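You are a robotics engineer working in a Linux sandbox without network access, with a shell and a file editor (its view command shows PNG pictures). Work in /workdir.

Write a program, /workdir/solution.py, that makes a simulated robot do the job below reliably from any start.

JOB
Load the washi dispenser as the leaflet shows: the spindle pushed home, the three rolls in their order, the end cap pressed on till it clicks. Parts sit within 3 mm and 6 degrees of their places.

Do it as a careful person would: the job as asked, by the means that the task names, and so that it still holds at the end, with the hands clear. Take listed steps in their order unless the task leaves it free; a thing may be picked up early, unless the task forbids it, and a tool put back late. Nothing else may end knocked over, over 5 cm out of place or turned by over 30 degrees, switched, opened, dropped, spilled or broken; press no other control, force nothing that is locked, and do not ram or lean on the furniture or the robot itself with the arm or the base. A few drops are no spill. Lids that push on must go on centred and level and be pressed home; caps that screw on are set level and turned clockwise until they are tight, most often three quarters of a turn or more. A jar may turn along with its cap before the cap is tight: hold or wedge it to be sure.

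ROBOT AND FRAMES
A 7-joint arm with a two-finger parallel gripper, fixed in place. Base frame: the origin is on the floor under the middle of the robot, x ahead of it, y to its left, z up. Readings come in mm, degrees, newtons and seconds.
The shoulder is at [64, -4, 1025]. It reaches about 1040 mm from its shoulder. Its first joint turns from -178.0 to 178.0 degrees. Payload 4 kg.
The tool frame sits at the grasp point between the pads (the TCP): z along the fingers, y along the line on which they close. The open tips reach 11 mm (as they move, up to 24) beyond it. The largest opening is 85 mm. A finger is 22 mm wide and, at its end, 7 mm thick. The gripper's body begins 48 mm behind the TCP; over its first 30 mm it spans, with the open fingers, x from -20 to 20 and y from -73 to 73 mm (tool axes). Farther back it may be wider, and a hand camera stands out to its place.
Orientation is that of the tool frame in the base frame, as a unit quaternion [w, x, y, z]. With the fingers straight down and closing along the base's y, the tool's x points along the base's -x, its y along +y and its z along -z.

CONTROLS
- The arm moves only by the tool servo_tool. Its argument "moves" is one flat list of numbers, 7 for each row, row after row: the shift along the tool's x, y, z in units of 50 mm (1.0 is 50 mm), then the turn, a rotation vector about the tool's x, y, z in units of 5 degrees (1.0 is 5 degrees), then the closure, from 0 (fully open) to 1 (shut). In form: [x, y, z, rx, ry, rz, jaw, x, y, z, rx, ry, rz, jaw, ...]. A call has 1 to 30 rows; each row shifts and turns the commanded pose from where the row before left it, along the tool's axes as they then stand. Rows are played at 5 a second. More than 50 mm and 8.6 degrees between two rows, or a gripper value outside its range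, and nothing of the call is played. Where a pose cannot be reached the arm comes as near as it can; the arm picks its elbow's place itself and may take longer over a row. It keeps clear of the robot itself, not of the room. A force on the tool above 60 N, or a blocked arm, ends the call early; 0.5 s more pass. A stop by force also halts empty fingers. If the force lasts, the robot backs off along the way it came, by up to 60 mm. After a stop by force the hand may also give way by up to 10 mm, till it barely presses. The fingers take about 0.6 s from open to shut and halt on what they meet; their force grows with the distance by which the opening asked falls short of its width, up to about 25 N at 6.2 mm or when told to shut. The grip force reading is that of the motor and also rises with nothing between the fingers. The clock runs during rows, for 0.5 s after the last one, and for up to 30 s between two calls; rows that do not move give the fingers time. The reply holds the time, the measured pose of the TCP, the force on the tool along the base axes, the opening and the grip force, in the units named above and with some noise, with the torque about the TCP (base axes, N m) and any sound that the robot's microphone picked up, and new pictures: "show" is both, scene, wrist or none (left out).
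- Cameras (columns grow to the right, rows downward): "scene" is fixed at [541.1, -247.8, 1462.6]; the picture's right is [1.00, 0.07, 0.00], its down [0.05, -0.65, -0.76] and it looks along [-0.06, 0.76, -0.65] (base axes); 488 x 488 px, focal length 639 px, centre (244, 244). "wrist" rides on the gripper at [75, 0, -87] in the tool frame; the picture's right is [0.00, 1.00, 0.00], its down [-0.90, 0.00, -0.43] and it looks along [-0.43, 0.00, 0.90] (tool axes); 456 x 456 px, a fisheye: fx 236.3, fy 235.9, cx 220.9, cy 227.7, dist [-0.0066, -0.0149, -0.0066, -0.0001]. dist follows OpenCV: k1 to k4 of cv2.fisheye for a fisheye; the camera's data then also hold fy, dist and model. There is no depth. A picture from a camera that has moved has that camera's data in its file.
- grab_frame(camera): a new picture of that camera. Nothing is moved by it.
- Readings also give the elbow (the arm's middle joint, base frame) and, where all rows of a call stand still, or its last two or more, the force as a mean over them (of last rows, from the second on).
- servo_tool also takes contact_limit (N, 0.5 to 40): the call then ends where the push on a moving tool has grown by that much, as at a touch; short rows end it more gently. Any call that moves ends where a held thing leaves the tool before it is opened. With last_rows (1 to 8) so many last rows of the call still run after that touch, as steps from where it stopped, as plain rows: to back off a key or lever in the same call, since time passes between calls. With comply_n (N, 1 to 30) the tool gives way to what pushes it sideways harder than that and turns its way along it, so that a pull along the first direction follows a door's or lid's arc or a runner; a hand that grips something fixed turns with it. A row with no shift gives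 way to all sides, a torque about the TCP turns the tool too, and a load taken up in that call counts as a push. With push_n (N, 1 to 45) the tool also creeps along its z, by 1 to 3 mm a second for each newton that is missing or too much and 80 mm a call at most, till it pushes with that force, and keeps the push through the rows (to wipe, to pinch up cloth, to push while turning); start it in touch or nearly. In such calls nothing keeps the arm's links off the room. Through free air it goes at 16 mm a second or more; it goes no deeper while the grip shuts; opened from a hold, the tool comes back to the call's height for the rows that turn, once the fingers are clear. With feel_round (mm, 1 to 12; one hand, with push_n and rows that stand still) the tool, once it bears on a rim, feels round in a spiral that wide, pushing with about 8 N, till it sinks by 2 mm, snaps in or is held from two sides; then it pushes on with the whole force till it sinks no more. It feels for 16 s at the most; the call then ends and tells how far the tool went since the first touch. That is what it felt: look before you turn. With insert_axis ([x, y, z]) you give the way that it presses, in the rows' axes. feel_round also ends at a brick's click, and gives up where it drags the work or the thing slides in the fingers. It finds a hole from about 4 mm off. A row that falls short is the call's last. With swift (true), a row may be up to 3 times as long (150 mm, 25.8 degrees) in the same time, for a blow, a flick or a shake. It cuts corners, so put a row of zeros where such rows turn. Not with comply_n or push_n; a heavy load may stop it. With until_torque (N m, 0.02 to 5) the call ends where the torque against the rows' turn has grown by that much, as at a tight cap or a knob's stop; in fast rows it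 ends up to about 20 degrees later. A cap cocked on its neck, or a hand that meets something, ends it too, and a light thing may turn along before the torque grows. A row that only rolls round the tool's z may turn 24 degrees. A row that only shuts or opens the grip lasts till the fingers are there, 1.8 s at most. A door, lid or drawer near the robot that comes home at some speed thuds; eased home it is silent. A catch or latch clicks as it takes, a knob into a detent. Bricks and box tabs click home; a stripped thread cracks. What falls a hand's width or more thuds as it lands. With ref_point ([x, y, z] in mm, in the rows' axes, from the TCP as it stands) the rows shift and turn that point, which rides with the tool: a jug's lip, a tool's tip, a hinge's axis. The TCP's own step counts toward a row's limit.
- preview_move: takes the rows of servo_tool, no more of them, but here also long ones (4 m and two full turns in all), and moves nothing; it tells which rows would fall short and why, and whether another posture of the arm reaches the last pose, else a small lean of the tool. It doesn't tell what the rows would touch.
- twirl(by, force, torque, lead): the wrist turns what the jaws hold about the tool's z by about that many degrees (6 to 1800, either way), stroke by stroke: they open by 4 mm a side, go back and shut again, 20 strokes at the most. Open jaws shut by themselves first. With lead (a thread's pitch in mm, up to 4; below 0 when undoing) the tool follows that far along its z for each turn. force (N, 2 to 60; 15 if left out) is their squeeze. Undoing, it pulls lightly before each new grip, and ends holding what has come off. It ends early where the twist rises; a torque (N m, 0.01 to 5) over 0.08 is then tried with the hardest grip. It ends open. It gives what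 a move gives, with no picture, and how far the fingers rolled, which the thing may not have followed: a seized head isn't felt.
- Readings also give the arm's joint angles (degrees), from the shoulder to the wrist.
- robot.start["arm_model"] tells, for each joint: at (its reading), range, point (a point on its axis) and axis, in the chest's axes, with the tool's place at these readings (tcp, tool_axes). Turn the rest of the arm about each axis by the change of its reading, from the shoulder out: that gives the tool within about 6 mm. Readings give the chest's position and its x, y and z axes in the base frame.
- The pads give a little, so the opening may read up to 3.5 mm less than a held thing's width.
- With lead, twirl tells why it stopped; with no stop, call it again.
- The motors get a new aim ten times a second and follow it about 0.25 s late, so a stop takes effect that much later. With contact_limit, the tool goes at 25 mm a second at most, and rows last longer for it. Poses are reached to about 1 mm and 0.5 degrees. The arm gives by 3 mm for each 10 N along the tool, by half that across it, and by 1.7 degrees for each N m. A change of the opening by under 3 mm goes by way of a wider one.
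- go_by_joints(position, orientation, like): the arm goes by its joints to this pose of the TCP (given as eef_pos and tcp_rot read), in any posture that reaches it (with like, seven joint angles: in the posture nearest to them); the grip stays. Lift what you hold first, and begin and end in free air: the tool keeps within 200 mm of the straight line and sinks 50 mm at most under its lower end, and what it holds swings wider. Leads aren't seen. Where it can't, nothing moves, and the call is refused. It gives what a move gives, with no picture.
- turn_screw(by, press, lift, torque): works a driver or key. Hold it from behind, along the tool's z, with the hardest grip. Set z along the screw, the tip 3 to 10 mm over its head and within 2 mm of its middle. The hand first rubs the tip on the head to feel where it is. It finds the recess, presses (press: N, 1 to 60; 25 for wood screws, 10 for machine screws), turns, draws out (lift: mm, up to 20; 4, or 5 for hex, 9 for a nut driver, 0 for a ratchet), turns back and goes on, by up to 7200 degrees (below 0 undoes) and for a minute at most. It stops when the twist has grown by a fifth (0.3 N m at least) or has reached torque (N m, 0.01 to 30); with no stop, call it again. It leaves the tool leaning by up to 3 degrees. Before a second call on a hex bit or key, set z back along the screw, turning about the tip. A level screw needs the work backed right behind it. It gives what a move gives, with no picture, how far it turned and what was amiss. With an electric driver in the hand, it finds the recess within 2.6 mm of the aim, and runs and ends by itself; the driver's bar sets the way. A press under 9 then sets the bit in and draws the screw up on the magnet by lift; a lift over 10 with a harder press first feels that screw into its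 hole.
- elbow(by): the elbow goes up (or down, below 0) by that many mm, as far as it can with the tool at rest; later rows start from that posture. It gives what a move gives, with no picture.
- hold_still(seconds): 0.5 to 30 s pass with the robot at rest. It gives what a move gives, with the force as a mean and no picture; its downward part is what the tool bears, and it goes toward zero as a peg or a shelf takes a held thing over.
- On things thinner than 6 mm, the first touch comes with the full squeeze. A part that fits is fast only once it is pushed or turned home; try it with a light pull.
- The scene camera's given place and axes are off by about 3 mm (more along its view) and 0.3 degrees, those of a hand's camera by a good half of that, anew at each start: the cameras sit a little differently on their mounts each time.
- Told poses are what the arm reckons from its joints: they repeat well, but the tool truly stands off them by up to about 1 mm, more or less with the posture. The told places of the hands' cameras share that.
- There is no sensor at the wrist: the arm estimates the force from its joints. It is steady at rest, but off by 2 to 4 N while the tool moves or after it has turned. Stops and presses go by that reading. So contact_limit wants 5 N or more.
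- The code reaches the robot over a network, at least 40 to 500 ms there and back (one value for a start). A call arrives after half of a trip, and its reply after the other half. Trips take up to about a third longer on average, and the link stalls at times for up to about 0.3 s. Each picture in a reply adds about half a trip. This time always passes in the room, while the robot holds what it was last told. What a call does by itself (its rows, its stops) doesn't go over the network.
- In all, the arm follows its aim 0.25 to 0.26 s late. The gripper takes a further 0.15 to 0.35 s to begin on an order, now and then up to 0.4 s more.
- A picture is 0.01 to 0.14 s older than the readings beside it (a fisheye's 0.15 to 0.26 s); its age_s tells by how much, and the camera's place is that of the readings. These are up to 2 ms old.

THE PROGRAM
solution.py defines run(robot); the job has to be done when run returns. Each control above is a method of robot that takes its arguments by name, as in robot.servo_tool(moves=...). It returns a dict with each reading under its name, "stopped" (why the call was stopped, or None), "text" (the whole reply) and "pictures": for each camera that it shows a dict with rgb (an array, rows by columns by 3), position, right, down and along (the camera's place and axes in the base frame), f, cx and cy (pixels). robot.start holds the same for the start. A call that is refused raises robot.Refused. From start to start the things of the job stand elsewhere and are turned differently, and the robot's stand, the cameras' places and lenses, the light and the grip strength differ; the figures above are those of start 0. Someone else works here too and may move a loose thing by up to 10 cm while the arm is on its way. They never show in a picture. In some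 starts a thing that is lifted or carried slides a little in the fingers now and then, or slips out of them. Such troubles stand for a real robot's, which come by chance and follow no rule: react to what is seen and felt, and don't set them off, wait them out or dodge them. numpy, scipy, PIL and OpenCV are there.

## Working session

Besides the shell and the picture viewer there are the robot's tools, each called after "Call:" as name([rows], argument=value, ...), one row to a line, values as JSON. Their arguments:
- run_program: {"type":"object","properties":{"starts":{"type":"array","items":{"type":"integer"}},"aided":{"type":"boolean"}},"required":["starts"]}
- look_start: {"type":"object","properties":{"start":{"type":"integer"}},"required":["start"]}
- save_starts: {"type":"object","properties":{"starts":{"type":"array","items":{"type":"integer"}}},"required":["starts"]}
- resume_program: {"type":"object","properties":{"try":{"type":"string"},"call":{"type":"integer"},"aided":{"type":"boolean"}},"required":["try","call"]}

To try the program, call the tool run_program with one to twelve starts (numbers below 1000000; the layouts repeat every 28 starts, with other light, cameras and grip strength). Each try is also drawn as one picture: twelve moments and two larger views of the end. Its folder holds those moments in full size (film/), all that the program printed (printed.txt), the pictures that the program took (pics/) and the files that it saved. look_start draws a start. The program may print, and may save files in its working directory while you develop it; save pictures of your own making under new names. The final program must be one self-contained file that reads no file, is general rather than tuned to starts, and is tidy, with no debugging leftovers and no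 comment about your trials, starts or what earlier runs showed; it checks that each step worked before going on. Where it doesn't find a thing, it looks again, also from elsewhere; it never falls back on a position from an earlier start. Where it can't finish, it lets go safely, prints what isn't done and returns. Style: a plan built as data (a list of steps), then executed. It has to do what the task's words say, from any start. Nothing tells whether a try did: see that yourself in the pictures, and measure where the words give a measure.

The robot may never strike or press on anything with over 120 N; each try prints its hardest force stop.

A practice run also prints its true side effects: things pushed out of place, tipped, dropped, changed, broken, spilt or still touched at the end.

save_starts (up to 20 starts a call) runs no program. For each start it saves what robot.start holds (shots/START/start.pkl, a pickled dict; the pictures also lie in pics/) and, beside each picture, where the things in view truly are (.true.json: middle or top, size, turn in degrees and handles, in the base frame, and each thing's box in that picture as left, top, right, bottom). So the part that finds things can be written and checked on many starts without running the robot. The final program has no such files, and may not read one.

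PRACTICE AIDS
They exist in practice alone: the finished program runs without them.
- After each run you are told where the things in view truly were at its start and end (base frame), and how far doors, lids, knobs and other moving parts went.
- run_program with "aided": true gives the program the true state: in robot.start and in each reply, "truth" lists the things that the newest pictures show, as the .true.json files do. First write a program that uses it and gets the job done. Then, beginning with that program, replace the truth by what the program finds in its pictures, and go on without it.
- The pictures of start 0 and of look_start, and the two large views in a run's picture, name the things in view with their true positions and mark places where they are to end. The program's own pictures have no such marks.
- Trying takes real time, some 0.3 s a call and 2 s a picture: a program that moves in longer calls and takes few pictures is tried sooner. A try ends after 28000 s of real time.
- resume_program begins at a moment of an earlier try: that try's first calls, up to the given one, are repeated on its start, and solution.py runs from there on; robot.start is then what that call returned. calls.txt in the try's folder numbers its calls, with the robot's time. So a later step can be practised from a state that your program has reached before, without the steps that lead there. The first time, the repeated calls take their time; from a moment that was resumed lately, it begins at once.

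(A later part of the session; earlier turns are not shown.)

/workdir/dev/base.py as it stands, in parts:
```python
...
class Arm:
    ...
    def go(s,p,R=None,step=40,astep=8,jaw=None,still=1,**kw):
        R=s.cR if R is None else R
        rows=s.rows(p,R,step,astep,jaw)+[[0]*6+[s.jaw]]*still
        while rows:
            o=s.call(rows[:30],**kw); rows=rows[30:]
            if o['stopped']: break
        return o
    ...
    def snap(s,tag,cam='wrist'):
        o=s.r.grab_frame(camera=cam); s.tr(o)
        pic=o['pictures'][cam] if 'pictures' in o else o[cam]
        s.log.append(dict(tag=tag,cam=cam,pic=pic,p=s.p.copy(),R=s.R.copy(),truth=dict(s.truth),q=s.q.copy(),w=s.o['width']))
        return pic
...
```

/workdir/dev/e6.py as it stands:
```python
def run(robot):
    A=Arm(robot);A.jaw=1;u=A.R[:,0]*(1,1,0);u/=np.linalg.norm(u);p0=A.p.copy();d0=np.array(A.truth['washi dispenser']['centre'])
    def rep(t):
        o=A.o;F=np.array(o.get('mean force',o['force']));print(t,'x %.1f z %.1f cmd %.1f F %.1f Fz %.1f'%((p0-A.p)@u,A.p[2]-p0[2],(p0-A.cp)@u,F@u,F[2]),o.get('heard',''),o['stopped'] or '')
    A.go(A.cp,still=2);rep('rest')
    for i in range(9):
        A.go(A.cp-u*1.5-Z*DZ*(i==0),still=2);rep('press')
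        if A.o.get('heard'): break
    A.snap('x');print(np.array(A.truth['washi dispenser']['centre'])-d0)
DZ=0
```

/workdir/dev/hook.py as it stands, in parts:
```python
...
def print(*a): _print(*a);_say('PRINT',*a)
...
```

Call:
resume_program(try="010_start0", call=144, aided=true)

```text
start 0: the program ran to its end; ended at 319 s after 6 calls; force stops 0; side effects: wd cap is still touched; picture: runs/012_start0/film.png
truly, at the start (base frame, mm): washi dispenser middle [455.0, 570.0, 780.0], turned 76.0 degrees; wooden spindle middle [719.0, 250.0, 760.0], turned 37.0 degrees; pink washi roll middle [614.0, 457.0, 767.0], turned -137.0 degrees; green washi roll middle [585.0, 356.0, 767.0], turned 38.0 degrees; purple washi roll middle [551.0, 399.0, 767.0], turned 38.0 degrees; end cap middle [650.0, 416.0, 767.0], turned 43.0 degrees; roll rest middle [569.0, 378.0, 745.0], turned -52.0 degrees; roll rest middle [632.0, 436.0, 745.0], turned -47.0 degrees; purple bead middle [292.0, 637.0, 757.0], turned -45.0 degrees; knurled end knob middle [332.0, 677.0, 758.0], turned -135.0 degrees; leaflet middle [639.0, 639.0, 883.0], turned -45.0 degrees; gold spacer middle [259.0, 670.0, 754.0], turned -45.0 degrees
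truly, at the end (base frame, mm): washi dispenser middle [453.0, 567.0, 780.0], turned 78.0 degrees; pink washi roll middle [438.0, 554.0, 797.0], turned -16.0 degrees; green washi roll middle [441.0, 568.0, 797.0], turned -14.0 degrees; purple washi roll middle [445.0, 584.0, 797.0], turned -17.0 degrees; end cap middle [448.0, 600.0, 797.0], turned -20.0 degrees; knurled end knob middle [332.0, 677.0, 758.0], turned -135.0 degrees; purple bead middle [292.0, 637.0, 757.0], turned -45.0 degrees; leaflet middle [639.0, 639.0, 883.0], turned -45.0 degrees; green bead middle [299.0, 709.0, 757.0], turned -45.0 degrees; bead board middle [279.0, 689.0, 748.0], turned -45.0 degrees; gold spacer middle [259.0, 670.0, 754.0], turned -45.0 degrees; gold spacer middle [266.0, 742.0, 754.0], turned -45.0 degrees; heart bead middle [227.0, 702.0, 760.0], turned -45.0 degrees; roll rest middle [633.0, 437.0, 745.0], turned -47.0 degrees; roll rest middle [569.0, 379.0, 745.0], turned -52.0 degrees; marble pen holder middle [184.0, 806.0, 762.0], turned -45.0 degrees
rest x -0.3 z 0.7 cmd 0.0 F 0.2 Fz -0.0  
press x 0.3 z 0.8 cmd 1.5 F 0.9 Fz 0.1  
press x 1.0 z 1.8 cmd 3.0 F 4.5 Fz 0.4  
press x 1.1 z 2.1 cmd 4.5 F 5.8 Fz -0.5  
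press x 3.0 z 1.3 cmd 6.0 F 6.9 Fz -0.8 snap 
[ 0. -1.  0.]
```

```bash
cd /workdir; python - <<'E'
s=open('dev/e6.py').read()
a=s.index("    for i in range(9)")
s=s[:a]+'''    A.go(A.cp-Z*2.5,still=2);rep('down')
    for i in range(8):
        A.go(A.cp-u*1.5,still=2);rep('press')
    A.snap('x');print(np.array(A.truth['washi dispenser']['centre'])-d0)
    A.go(A.p+Z*1,still=2);rep('relax')
    for i in range(7):
        A.go(A.cp-u*1.5,still=2);rep('press')
    A.snap('x');print(np.array(A.truth['washi dispenser']['centre'])-d0)
'''
open('dev/e6.py','w').write(s)
E
cat dev/base.py dev/e6.py > solution.py
```

```text
(no output)
```

Call:
resume_program(try="010_start0", call=144, aided=true)

```text
start 0: the program ran to its end; ended at 340 s after 20 calls; force stops 0; side effects: wd cap is still touched; picture: runs/013_start0/film.png
truly, at the start (base frame, mm): washi dispenser middle [455.0, 570.0, 780.0], turned 76.0 degrees; wooden spindle middle [719.0, 250.0, 760.0], turned 37.0 degrees; pink washi roll middle [614.0, 457.0, 767.0], turned -137.0 degrees; green washi roll middle [585.0, 356.0, 767.0], turned 38.0 degrees; purple washi roll middle [551.0, 399.0, 767.0], turned 38.0 degrees; end cap middle [650.0, 416.0, 767.0], turned 43.0 degrees; roll rest middle [569.0, 378.0, 745.0], turned -52.0 degrees; roll rest middle [632.0, 436.0, 745.0], turned -47.0 degrees; purple bead middle [292.0, 637.0, 757.0], turned -45.0 degrees; knurled end knob middle [332.0, 677.0, 758.0], turned -135.0 degrees; leaflet middle [639.0, 639.0, 883.0], turned -45.0 degrees; gold spacer middle [259.0, 670.0, 754.0], turned -45.0 degrees
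truly, at the end (base frame, mm): washi dispenser middle [450.0, 555.0, 780.0], turned 79.0 degrees; pink washi roll middle [436.0, 541.0, 797.0], turned -9.0 degrees; green washi roll middle [439.0, 556.0, 798.0], turned -11.0 degrees; purple washi roll middle [443.0, 571.0, 798.0], turned -9.0 degrees; end cap middle [446.0, 587.0, 799.0], turned -10.0 degrees; knurled end knob middle [332.0, 677.0, 758.0], turned -135.0 degrees; purple bead middle [292.0, 637.0, 757.0], turned -45.0 degrees; leaflet middle [639.0, 639.0, 883.0], turned -45.0 degrees; green bead middle [299.0, 709.0, 757.0], turned -45.0 degrees; bead board middle [279.0, 689.0, 748.0], turned -45.0 degrees; gold spacer middle [259.0, 670.0, 754.0], turned -45.0 degrees; gold spacer middle [266.0, 742.0, 754.0], turned -45.0 degrees; roll rest middle [633.0, 437.0, 745.0], turned -47.0 degrees; heart bead middle [227.0, 702.0, 760.0], turned -45.0 degrees; roll rest middle [569.0, 379.0, 745.0], turned -52.0 degrees; marble pen holder middle [184.0, 806.0, 762.0], turned -45.0 degrees
rest x -0.3 z 0.7 cmd 0.0 F 0.2 Fz -0.0  
down x -0.3 z -0.9 cmd 0.0 F 0.1 Fz 2.5  
press x 0.3 z -1.0 cmd 1.5 F 2.2 Fz 2.8  
press x 0.8 z -0.4 cmd 3.0 F 4.8 Fz 1.2  
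press x 1.1 z -0.3 cmd 4.5 F 6.5 Fz 1.1  
press x 2.1 z -0.2 cmd 6.0 F 7.9 Fz 1.2 snap 
press x 3.8 z 0.1 cmd 7.5 F 6.8 Fz 1.0  
press x 5.6 z 0.2 cmd 9.0 F 7.6 Fz 0.7  
press x 6.5 z 0.1 cmd 10.5 F 7.8 Fz 1.3  
press x 8.2 z 0.7 cmd 12.0 F 7.9 Fz 1.9  
[-1. -6.  0.]
relax x 8.2 z 1.3 cmd 8.2 F 1.6 Fz 0.2  
press x 8.3 z 1.6 cmd 9.7 F 4.3 Fz 0.1  
press x 9.1 z 2.6 cmd 11.2 F 5.1 Fz -0.0  
press x 10.4 z 2.7 cmd 12.7 F 6.4 Fz -0.3  
press x 11.9 z 2.9 cmd 14.2 F 5.4 Fz -0.1  
press x 12.1 z 3.0 cmd 15.7 F 8.1 Fz -0.2  
press x 14.4 z 3.1 cmd 17.2 F 7.7 Fz 0.8  
press x 16.0 z 3.2 cmd 18.7 F 7.8 Fz -0.3  
[ -3. -13.   0.]
```

```bash
cd /workdir && cat build.sh && wc -l src/* && cat src/a_geom.py src/b_vision.py
```

```text
#!/bin/sh
cd /workdir; if [ "$1" = final ]; then cat src/*.py > solution.py; else cat src/*.py dev/hook.py > solution.py; fi; python -c "import solution"
  275 src/a_geom.py
  300 src/b_vision.py
  123 src/c_arm.py
  347 src/d_task.py
 1045 total
"""Load the washi dispenser: spindle, pink, green and purple roll, end cap.

Lengths are in mm and angles in degrees; a pose is a 4 x 4 matrix. Each part has its axis along
its own x, which points away from the dispenser's tower once the part is in place. The
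dispenser's frame sits in the mouth of its socket, so that every place is a point on its x axis.
"""
from dataclasses import dataclass, field
from functools import cached_property

import cv2
import numpy as np
from scipy.spatial.transform import Rotation

X, Y, Z = np.eye(3)
TABLE = 740.0  # height of the table top


# ---------------------------------------------------------------- poses

def unit(v):
    return v / (np.linalg.norm(v, axis=-1, keepdims=True) + 1e-12)


def level(v):
    """The horizontal direction of v."""
    return unit(v * (1, 1, 0))


def heading(angle):
    return np.array([np.cos(np.radians(angle)), np.sin(np.radians(angle)), 0.0])


def bearing(v):
    return np.degrees(np.arctan2(v[1], v[0]))


def wrap(angle):
    return (angle + 180) % 360 - 180


def turn(rotation_vector):
    return Rotation.from_rotvec(rotation_vector, degrees=True).as_matrix()


def turn_between(a, b):
    """The rotation vector, in the axes of pose a, that leads to the axes of pose b."""
    return Rotation.from_matrix(a[:3, :3].T @ b[:3, :3]).as_rotvec(degrees=True)


def make_pose(position=(0, 0, 0), axes=np.eye(3)):
    pose = np.eye(4)
    pose[:3, :3], pose[:3, 3] = axes, position
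    return pose


def axis_pose(position, axis, up=Z):
    """A pose with its x along axis and its z as near to up as may be."""
    side = unit(np.cross(up + 1e-6 * X, axis))
    return make_pose(position, np.column_stack([axis, side, np.cross(axis, side)]))


def nudge(six):
    """The pose that a shift (three numbers) and a rotation vector (three more) stand for."""
    return make_pose(six[:3], turn(six[3:]))


def shifted(pose, by):
    return make_pose(pose[:3, 3] + by, pose[:3, :3])


def carry(pose, points):
    return points @ pose[:3, :3].T + pose[:3, 3]


def angle_between(a, b):
    return np.degrees(np.arccos(np.clip(unit(a) @ unit(b), -1, 1)))


def alike(a, b, distance, angle):
    """Whether two poses differ by less than this in place and in the direction of their x axes."""
    return np.linalg.norm(a[:3, 3] - b[:3, 3]) < distance and angle_between(a[:3, 0], b[:3, 0]) < angle


inverse = np.linalg.inv
HALF_TURN = make_pose(axes=turn(180 * Z))


# ---------------------------------------------------------------- shapes

def line(a, b, spacing):
    """Points along a straight edge, and the edge's direction at each."""
    a, b = np.array(a, float), np.array(b, float)
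    count = max(2, int(np.linalg.norm(b - a) / spacing))
    points = a + (b - a) * ((np.arange(count) + 1) / (count + 1))[:, None]
    return points, np.tile(unit(b - a), (count, 1))


def circle(x, radius, arc=(0, 360), spacing=2.0):
    """Points along a circle round the x axis, and its direction at each."""
    count = int(np.radians(arc[1] - arc[0]) * radius / spacing)
    a = np.radians(arc[0] + (arc[1] - arc[0]) * (np.arange(count) + 0.5) / count)
    return (np.column_stack([np.full(count, x), radius * np.cos(a), radius * np.sin(a)]),
            np.column_stack([0 * a, -np.sin(a), np.cos(a)]))


def slab(start, step, low, high):
    """Where rays enter and leave the space between two planes."""
    step = np.where(np.abs(step) < 1e-9, 1e-9, step)
    a, b = (low - start) / step, (high - start) / step
    return np.minimum(a, b), np.maximum(a, b)


SKIN = 0.3  # solids hide what lies deeper in or behind them than this


@dataclass
class Block:
    low: tuple
    high: tuple
    rounding: float = 0.0  # radius of its edges

    def distance(self, points):
        return np.linalg.norm(points - np.clip(points, self.low, self.high), axis=1)

    def flanks(self, eye):
        """The lines on the level, rounded edges that bound the block as seen from eye."""
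        lines, core = [], np.array([self.low, self.high]) + self.rounding * np.array([[1], [-1]])
        for along, across in ((0, 1), (1, 0)) if self.rounding else ():
            for side, storey in ((0, 0), (0, 1), (1, 0), (1, 1)):
                ends = core.copy()
                ends[:, across], ends[:, 2] = core[side, across], core[storey, 2]
                normal = unit(np.cross(eye - ends[0], np.eye(3)[along]))
                normal *= np.sign(normal[2] * (storey - 0.5))
                if normal[across] * (side - 0.5) > 0:
                    lines.append(line(*(ends + self.rounding * normal), 2.5))
        return lines

    def hides(self, points, eye):
        skin = SKIN + 0.3 * self.rounding
        enter, leave = slab(points, eye - points, np.add(self.low, skin), np.subtract(self.high, skin))
        return np.maximum(enter.max(1), 0) < np.minimum(leave.min(1), 1)

    def edges(self, spacing, along=(0, 1, 2)):
        ends = np.array([self.low, self.high], float)
        corners = [np.array([i, j, k]) for i in (0, 1) for j in (0, 1) for k in (0, 1)]
        return [line(ends[c, range(3)], ends[c + np.eye(3, dtype=int)[axis], range(3)], spacing)
                for axis in along for c in corners if not c[axis]]


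@dataclass
class Rod:
    """A cylinder round the x axis, with a through bore or without."""
    x0: float
    x1: float
    radius: float
    bore: float = 0.0

    def distance(self, points):
        return np.hypot(points[:, 0] - np.clip(points[:, 0], self.x0, self.x1),
                        np.maximum(np.hypot(points[:, 1], points[:, 2]) - self.radius, 0))

    def hides(self, points, eye):
        step = eye - points
        enter, leave = slab(points[:, 0], step[:, 0], self.x0 + SKIN, self.x1 - SKIN)
        enter, leave = np.maximum(enter, 0), np.minimum(leave, 1)
        p, d = points[:, 1:], step[:, 1:]
        nearest = np.clip(-(p * d).sum(1) / ((d * d).sum(1) + 1e-9), enter, leave)
        near, first, last = (np.linalg.norm(p + d * t[:, None], axis=1) for t in (nearest, enter, leave))
        return (enter < leave) & (near < self.radius - SKIN) & (np.maximum(first, last) > self.bore)

    def flanks(self, eye):
        """The two straight lines that bound the rod as seen from eye."""
        distance = np.hypot(eye[1], eye[2])
        if distance < 1.5 * self.radius:
            return []
        angles = np.arctan2(eye[2], eye[1]) + np.array([1, -1]) * np.arccos(self.radius / distance)
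        return [line((self.x0, y, z), (self.x1, y, z), 2.0)
                for y, z in self.radius * np.column_stack([np.cos(angles), np.sin(angles)])]

    def skin(self):
        """Points spread over the rod's side."""
        count = max(2, int((self.x1 - self.x0) / 6))
        return np.vstack([circle(x, self.radius, spacing=4.0)[0]
                          for x in np.linspace(self.x0 + 2.5, self.x1 - 2.5, count)])


@dataclass(eq=False)
class Shape:
    name: str
    solids: list
    edges: list                                  # (points, directions) of each sharp edge
    patches: dict = field(default_factory=dict)  # colour: points on the surface that have it
    shading: float = 0.6                         # weight of brightness, beside hue, in its edges
    mark: tuple = ()                             # colour, middle and size of the spot to search for
    lies: list = field(default_factory=list)     # (axis, height) for each way that it may lie

    def hides(self, points, eye):
        return np.any([solid.hides(points, eye) for solid in self.solids], axis=0)

    def distance(self, points):
        return min(solid.distance(points).min() for solid in self.solids)

    def outline(self, eye):
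        """The edge points that face eye (given in the shape's frame), and their directions."""
        edges = self.edges + [flank for solid in self.solids for flank in solid.flanks(eye)]
        points, directions = (np.vstack(part) for part in zip(*edges))
        seen = ~self.hides(points, eye)
        return points[seen], directions[seen]


def grid(xs, ys, zs):
    return np.stack(np.meshgrid(xs, ys, zs), -1).reshape(-1, 3).astype(float)


def any_heading(height, step, span=360):
    return [(heading(angle), height) for angle in range(0, span, step)]


def roll_shape(colour):
    body = Rod(-7.5, 7.5, 18.9, bore=12.7)
    rims = [circle(x, r) for x in (-7.5, 7.5) for r in (18.9, 13.9)]
    faces = [circle(x, 16.3, spacing=4.0)[0] for x in (-7.5, 7.5)]
    return Shape(f"{colour} roll", [body], rims, {colour: np.vstack([body.skin(), *faces])}, 0.15,
                 (colour, (0, 0, 0), 8), any_heading(27, 15, 180) + [(Z, 7.5)])


def cap_shape():
    body, crown = Rod(-7.2, 5.5, 19.0), Rod(5.0, 7.4, 17.0)
    rims = [circle(-7.2, 19.0), circle(5.5, 19.0), circle(7.4, 17.0)]
    faces = [circle(x, 13.0, spacing=8.0)[0] for x in (-7.5, 7.5)]
    return Shape("end cap", [body, crown], rims, {"white": np.vstack([body.skin(), *faces])}, 0.6,
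                 ("white", (0, 0, 8), 7), any_heading(27, 15) + [(Z, 7.5)])


def spindle_shape():
    tenon, body, peg = Rod(-19.4, 0.5, 8.0), Rod(-0.2, 46.3, 11.95), Rod(46.0, 55.4, 5.0)
    rims = [circle(-19.4, 7.8), circle(-0.2, 11.9), circle(46.3, 12.0), circle(55.4, 5.0, spacing=1.5)]
    return Shape("spindle", [tenon, body, peg], rims, {"wood": np.vstack([tenon.skin(), body.skin()])}, 0.4,
                 ("wood", (22, 0, -4), 16), any_heading(20, 8))


def dispenser_shape():
    top = -38.4
    base = Block((-30.0, -65.4, -57.2), (81.0, 40.3, top), rounding=4.0)
    blade = Block((0.8, -61.2, top), (56.1, -57.6, -22.8))
    post = Block((-24.8, -19.5, top - 1), (0.0, 19.5, -10.0))
    head = Rod(-24.8, 0.0, 22.0)
    rims = [circle(-24.8, 22.0, (-20, 200)), circle(0.0, 22.0, (-20, 200)), circle(0.0, 8.1, spacing=1.5)]
    colours = {"plain": np.vstack([grid(range(-20, 75, 15), range(-48, 35, 15), [top]), head.skin()]),
               "pink": grid(range(4, 55, 4), [-60.5, -58.3], [-22.8])}
    return Shape("dispenser", [base, blade, post, head], blade.edges(2.5, (0, 2)) + rims, colours, 0.6,
                 ("pink", (28.5, -59.4, -26), 12), any_heading(58, 6))


def finger_tip(width):
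    """How far the finger tips reach beyond the TCP at this opening."""
    return 11 + 57 * (np.sqrt(1 - (0.656 - (85 - width) / 114) ** 2) - 0.755)


def hand_shape(width):
    """The gripper in the tool frame; its edges are the pads' outlines against the room."""
    tip, half = finger_tip(width), width / 2 + 0.2
    solids, edges = [Block((-20, -45, -80), (20, 45, -48)), Block((-37, -45, -140), (37, 45, -68))], []
    for side in (1, -1):
        def block(x, y0, y1, z0, z1):
            return Block((-x, min(side * y0, side * y1), z0), (x, max(side * y0, side * y1), z1))
        solids += [block(11, half, half + 7, tip - 38, tip), block(11, half + 6, half + 16, tip - 40, tip - 15),
                   block(14, half, 75, tip - 55, tip - 38), block(19, 0.5 * half + 5, 75, -80, tip - 54)]
        y = side * half
        edges += [line((-10, y, tip), (6, y, tip), 1.0), line((-11, y, tip - 1), (-11, y, tip - 30), 1.5)]
    return Shape("hand", solids, edges)


DISPENSER, SPINDLE, CAP = dispenser_shape(), spindle_shape(), cap_shape()
PINK, GREEN, PURPLE = (roll_shape(colour) for colour in ("pink", "green", "purple"))


# ---------------------------------------------------------------- pictures

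HUES = {"pink": (0.42, 0.12), "green": (-0.26, -0.19), "purple": (0.19, 0.36), "wood": (0.19, -0.31)}
EDGE_BINS = 8
MAP_CELL = 4.0
PICTURE = 456  # side of the hand camera's picture, in pixels


def sample(image, pixels):
    """The image's values at pixels of any array shape, interpolated."""
    where = pixels.reshape(-1, pixels.shape[-2], 2).astype(np.float32)
    values = cv2.remap(image, where, None, cv2.INTER_LINEAR, borderMode=cv2.BORDER_REPLICATE)
    return values.reshape(pixels.shape[:-1] + image.shape[2:])


class View:
    """A picture of the hand camera, with the pose and the opening of the hand that took it."""

    def __init__(self, picture, tool, width, camera_shift=np.zeros(3)):
        self.rgb = picture["rgb"].astype(np.float32)
        self.tool, self.hand = tool, hand_shape(width)
        self.covers = [(self.hand, tool)]  # what rides with the camera and hides the room
        self.edge_cache = {}
        axes = Rotation.from_matrix(np.column_stack([picture[k] for k in ("right", "down", "along")]))
        self.axes = axes.as_matrix()
        self.eye = picture["position"] + tool[:3, :3] @ camera_shift
        self.focal = np.array([picture["f"], picture["fy"]])
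        self.centre = np.array([picture["cx"], picture["cy"]])
        self.lens = np.append(np.array(picture["dist"])[::-1], 1)

    def project(self, points):
        q = (points - self.eye) @ self.axes
        radius = np.hypot(q[:, 0], q[:, 1]) + 1e-9
        angle = np.arctan2(radius, q[:, 2])
        return self.centre + self.focal * q[:, :2] * (angle * np.polyval(self.lens, angle ** 2) / radius)[:, None]

    def on_plane(self, pixels, height):
        """Where the rays of these pixels meet a level plane; far away if they don't."""
        q = (pixels - self.centre) / self.focal
        radius = np.hypot(q[:, 0], q[:, 1]) + 1e-9
        angle = radius
        for _ in range(4):
            angle = radius / np.polyval(self.lens, np.minimum(angle, 1.2) ** 2)
        rays = np.column_stack([q * (np.sin(angle) / radius)[:, None], np.cos(angle)]) @ self.axes.T
        return self.eye + rays * ((height - self.eye[2]) / np.minimum(rays[:, 2], -1e-3))[:, None]

    def shows(self, points, others=()):
        """Which points lie in the picture, hidden neither by the hand nor by others (shape, pose)."""
        pixels = self.project(points)
        seen = (np.linalg.norm(pixels - self.centre, axis=1) < 225) & (np.abs(pixels - 227.5) < 220).all(1)
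        for shape, pose in [*self.covers, *others]:
            back = inverse(pose)
            seen &= ~shape.hides(carry(back, points), carry(back, self.eye))
        return seen

    def outline(self, shape, pose, others=()):
        """A shape's visible edge points (own frame), their pixels and normals, and the share in view."""
        points, directions = shape.outline(carry(inverse(pose), self.eye))
        seen = self.shows(carry(pose, points), others)
        points, directions = points[seen], directions[seen]
        pixels = self.project(carry(pose, points))
        along = unit(self.project(carry(pose, points + 0.1 * directions)) - pixels)
        return points, pixels, along[:, ::-1] * (-1, 1), seen.mean()

    @cached_property
    def grey(self):
        """The colour of the table: that of the even, pale areas that fill most of the picture."""
        smooth = cv2.GaussianBlur(self.rgb, (0, 0), 1.5)[30:300:3, 60:400:3].reshape(-1, 3) + 4
        hue = np.log(smooth[:, [0, 2]] / smooth[:, [1]])
        pale = smooth[(np.abs(hue) < 0.22).all(1) & (smooth.mean(1) > 45) & (smooth.max(1) < 250)]
        return np.median(pale / pale.mean(1, keepdims=True), axis=0) * np.percentile(pale.mean(1), 35)

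    @cached_property
    def channels(self):
        """Brightness and two opponent colours, in units of the table's brightness."""
        r, g, b = np.moveaxis(self.rgb / self.grey.astype(np.float32), 2, 0)
        return np.dstack([(r + g + b) / 3, r - g, b - (r + g) / 2])

    @cached_property
    def colours(self):
        """For each colour, how surely each pixel has it (0 to 1)."""
        logs = np.log((cv2.GaussianBlur(self.rgb, (0, 0), 0.8) + 6) / (self.grey + 6)).astype(np.float32)
        hue, light = logs[..., [0, 2]] - logs[..., [1]], logs.mean(2)
        strength = np.linalg.norm(hue, axis=2) + 1e-6
        pale = np.clip((0.3 - strength) / 0.1, 0, 1)
        around = cv2.medianBlur(np.clip(light * 80 + 160, 0, 255).astype(np.uint8), 101) / np.float32(80) - 2
        rough = np.hypot(*np.gradient(cv2.GaussianBlur(light, (0, 0), 1.5)))
        maps = {"white": pale * np.clip((light - around) / 0.3, 0, 1),
                "plain": pale * np.clip(1.5 - rough / 0.02, 0, 1)}
        for name, wanted in HUES.items():
            likeness = np.clip((hue @ unit(np.array(wanted)) / strength - 0.84) / 0.09, 0, 1)
            maps[name] = (likeness * np.clip((strength - 0.1) / 0.1, 0, 1)).astype(np.float32)
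        return maps

    def edge_image(self, shading):
        return self.channels * np.float32([shading, 1, 1])

    def edge_maps(self, shading):
        """For each direction, how clear an edge across it is near each pixel (0 to 1)."""
        if shading in self.edge_cache:
            return self.edge_cache[shading]
        image = cv2.GaussianBlur(self.edge_image(shading), (0, 0), 0.9)
        dy, dx = np.gradient(image, axis=(0, 1))
        whole = np.sqrt((dx ** 2 + dy ** 2).sum(2)) + 1e-6
        maps = []
        for angle in np.arange(EDGE_BINS) * np.pi / EDGE_BINS:
            across = np.linalg.norm(dx * np.cos(angle) + dy * np.sin(angle), axis=2)
            maps.append((across / whole) ** 6 * across ** 2 / (across ** 2 + 0.022 ** 2))
        return self.edge_cache.setdefault(shading, np.array(maps, np.float32))


# ---------------------------------------------------------------- fitting shapes to pictures

def nearest_edges(image, pixels, normals, reach):
    """How far along each normal the clearest edge within reach lies, and whether there is one."""
    pitch = 0.25
    steps = np.arange(-reach - 2.5, reach + 2.6, pitch)
    across = pixels[:, None] + normals[:, None] * steps[:, None]
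    along = (normals[:, ::-1] * (1, -1))[:, None]
    profile = np.mean([sample(image, across + k * along) for k in (-1.2, 0, 1.2)], axis=0)
    offsets = np.arange(-8, 9) * pitch
    kernel = offsets * np.exp(-0.5 * (offsets / 0.7) ** 2)
    slope = np.linalg.norm(cv2.filter2D(profile, -1, kernel[None] / (kernel @ offsets)), axis=2)
    left, middle, right = slope[:, :-2], slope[:, 1:-1], slope[:, 2:]
    steps = steps[1:-1]
    peaks = (middle > left) & (middle >= right) & (np.abs(steps) <= reach) & (middle > 0.012)
    best = np.where(peaks, np.sqrt(middle) * np.exp(-(steps / reach) ** 2), 0).argmax(1)
    a, b, c, found = (v[np.arange(len(best)), best] for v in (left, middle, right, peaks))
    return steps[best] + pitch * np.clip(0.5 * (a - c) / (a - 2 * b + c - 1e-9), -1, 1), found


def fit(shape, views, guess, spread, others=(), reach=5.0, start=None):
    """Move a guessed pose till the shape's edges lie on those of the pictures.

    spread says how far off the guess may be, along and about the shape's own axes. The search
    begins at start, if given. Returns the pose and the share of its edges that the pictures show.
    """
    six = np.zeros(6)
    if start is not None:
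        six = np.append(carry(inverse(guess), start[:3, 3]), turn_between(guess, start))
    prior = np.diag(1 / np.square(spread))
    images = [view.edge_image(shape.shading) for view in views]
    support = 0.0
    for band in np.append(np.geomspace(reach, 1.5, 6), [1.5, 1.5]):
        pose = guess @ nudge(six)
        slopes, misses, count = [], [], 0
        for view, image in zip(views, images):
            points, pixels, normals, _ = view.outline(shape, pose, others)
            if len(points) < 8:
                continue
            offsets, found = nearest_edges(image, pixels, normals, band)
            moved = [view.project(carry(guess @ nudge(six + 0.01 * e), points)) for e in np.eye(6)]
            slopes.append(np.column_stack([((m - pixels) * normals).sum(1) / 0.01 for m in moved])[found])
            misses.append(offsets[found])
            count += len(points)
        if not count:
            return pose, 0.0
        slopes, misses, step = np.vstack(slopes), np.concatenate(misses), np.zeros(6)
        for _ in range(4):
            weighted = slopes.T / (1 + ((misses - slopes @ step) / (0.35 * band)) ** 2)
            step = np.linalg.solve(weighted @ slopes + prior, weighted @ misses - prior @ six)
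        six = six + step
        support = (np.abs(misses - slopes @ step) < 0.8).sum() / count
    return guess @ nudge(six), support


def fit_widely(shape, views, guess, spread, others=(), shift=3.0):
    """The best of the fits that begin at the guess and a little off it."""
    starts = [guess] + [guess @ make_pose(shift * way) for way in (X, -X, Z, -Z)]
    return max((fit(shape, views, guess, spread, others, start=start) for start in starts), key=lambda f: f[1])


def turned_to_its_hole(pose, view):
    """The cap's pose, turned round if need be, so that the hole lies on its inner face."""
    eye = carry(inverse(pose), view.eye)
    if abs(unit(eye)[0]) < 0.3:
        return pose
    middle, ring = (sample(view.channels[..., 0], view.project(carry(pose, circle(np.sign(eye[0]) * 7.3, r)[0]))).mean()
                    for r in (3.0, 10.0))
    return pose if (middle < 0.85 * ring) == (eye[0] < 0) else pose @ HALF_TURN


# ---------------------------------------------------------------- searching pictures

def rate(shape, view, pose, others=(), radius=0):
    """How well a pose matches a picture's edges and colours (None if it is out of view).

    The pose may be shifted by up to radius pixels; the best rating and its pose are returned.
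    """
    _, pixels, normals, share = view.outline(shape, pose, others)
    if share < 0.6:
        return None, pose
    shifts = grid(range(-radius, radius + 1), range(-radius, radius + 1), [0])[:, :2].astype(int)

    def spots(at):
        at = np.clip(np.rint(at).astype(int), radius, PICTURE - 1 - radius)
        return (at @ (1, PICTURE))[:, None] + shifts @ (1, PICTURE)

    bins = np.rint(np.arctan2(normals[:, 1], normals[:, 0]) / np.pi * EDGE_BINS).astype(int) % EDGE_BINS
    rating = view.edge_maps(shape.shading).take(bins[:, None] * PICTURE ** 2 + spots(pixels)).mean(0)
    for colour, points in shape.patches.items():
        points = carry(pose, points[~shape.hides(points, carry(inverse(pose), view.eye))])
        points = points[view.shows(points, others)]
        if len(points):
            rating = rating * np.sqrt(view.colours[colour].take(spots(view.project(points))).mean(0))
    best = rating.argmax()
    pixel = view.project(pose[None, :3, 3]) + shifts[best]
    return rating[best], make_pose(view.on_plane(pixel, pose[2, 3])[0], pose[:3, :3])


def rate_in_all(shape, views, pose, others=()):
    """The mean rating over the pictures that have the pose in view; a single one counts for less."""
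    ratings = [r for r, _ in (rate(shape, view, pose, others, 1) for view in views) if r is not None]
    return sum(ratings) / (len(ratings) + (0.15 if len(ratings) < len(views) else 0))


def top_view(views, colour, height):
    """A map of a colour on a level plane, from all pictures together, and the place of each cell."""
    xs, ys = np.arange(100, 1000, MAP_CELL), np.arange(-350, 850, MAP_CELL)
    points = grid(xs, ys, [height])
    total, weight = np.zeros(len(points)), np.full(len(points), 1e-20)
    for view in views:
        distance = np.linalg.norm(points - view.eye, axis=1)
        near = np.flatnonzero(distance < 2.2 * (view.eye[2] - height))
        near = near[view.shows(points[near])]
        columns, rows = np.rint(view.project(points[near])).astype(int).T
        total[near] += view.colours[colour][rows, columns] / distance[near] ** 4
        weight[near] += 1 / distance[near] ** 4
    return (total / weight).reshape(len(ys), len(xs)), points


class Table:
    """The table top, from its front edge to the foot of the leaflets that lean on the wall."""

    def __init__(self, views):
        image, points = top_view(views, "plain", TABLE)
        bare = cv2.morphologyEx(np.uint8(image > 0.85), cv2.MORPH_OPEN, np.ones((4, 4)))
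        _, labels = cv2.connectedComponents(bare, connectivity=4)
        areas = np.bincount(labels[labels > 0], minlength=2)
        points = points[(areas > 0.3 * areas.max())[labels].ravel()]

        def front_edge(angle):
            """The clearest line across this direction that has a band of bare table behind it."""
            counts = np.histogram(points @ heading(angle), np.arange(200, 1100, 5))[0]
            rise = (counts[3:-40] - counts[:-43]) * np.convolve(counts, np.ones(40), "valid")[4:]
            return rise.max(), angle, 205 + 5 * rise.argmax()

        _, angle, self.front = max(map(front_edge, np.arange(0, 90, 0.5)))
        self.inward, self.along = heading(angle), heading(angle + 90)
        points = points[points @ self.inward > self.front]
        counts = np.histogram(points @ self.inward, self.front + np.arange(0, 400, 10))[0]
        self.back = self.front + 10 * (20 + (counts[17:-3] - counts[20:]).argmax())
        self.end = np.percentile(points @ self.along, 0.5)

    def bears(self, points):
        depth = points @ self.inward
        return (depth > self.front) & (depth < self.back + 10) & (points @ self.along > self.end)

    def clearance(self, points):
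        """How far the points keep from the leaflets and the wall."""
        return (self.back + np.minimum(0.27 * (points[:, 2] - TABLE), 75) - points @ self.inward).min()

    def middle(self, near, height):
        """The point over the table's middle line that is nearest to another."""
        return self.along * (near @ self.along) + self.inward * (0.6 * self.front + 0.4 * self.back) + Z * height


def spots_of_colour(views, table, colour, height, size):
    """The spots of a colour and size on the table, the clearest first."""
    image, points = top_view(views, colour, height)
    spots = (cv2.GaussianBlur(image, (0, 0), size / MAP_CELL)
             - 0.8 * cv2.GaussianBlur(image, (0, 0), 2.2 * size / MAP_CELL))
    peaks = np.flatnonzero((spots > 0.03) & (spots == cv2.dilate(spots, np.ones((7, 7)))))
    peaks = peaks[table.bears(points[peaks])]
    return points[peaks[np.argsort(-spots.take(peaks))]]


def search(shape, views, table, others=()):
    """The likeliest poses of a shape in the pictures, each with its rating, the best first."""
    colour, middle, size = shape.mark
    hints = []
    for spot in spots_of_colour(views, table, colour, TABLE + shape.lies[0][1] + middle[2], size)[:10]:
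        view = min(views, key=lambda v: np.linalg.norm(v.project(spot[None]) - v.centre + (0, 50))
                   + 500 * ~v.shows(spot[None])[0])
        radius = int((7 + size / 3) * view.focal[0] / np.linalg.norm(spot - view.eye))
        for axis, height in shape.lies:
            pose = axis_pose(view.on_plane(view.project(spot[None]), TABLE + height + middle[2])[0], axis)
            hints.append(rate(shape, view, shifted(pose, -pose[:3, :3] @ middle), others, radius))
    hints = sorted((hint for hint in hints if hint[0]), key=lambda hint: -hint[0])
    tried, found = [], []
    for rating, pose in hints:
        if len(tried) == 4 or rating < 0.5 * hints[0][0]:
            break
        if not any(alike(pose, other, 15, 25) for other in tried):
            tried.append(pose)
            pose, _ = fit(shape, views, pose, (5, 5, 3, 0.01, 0.5, 6), others)
            found.append((rate_in_all(shape, views, pose, others), pose))
    return sorted(found, key=lambda hit: -hit[0])
```

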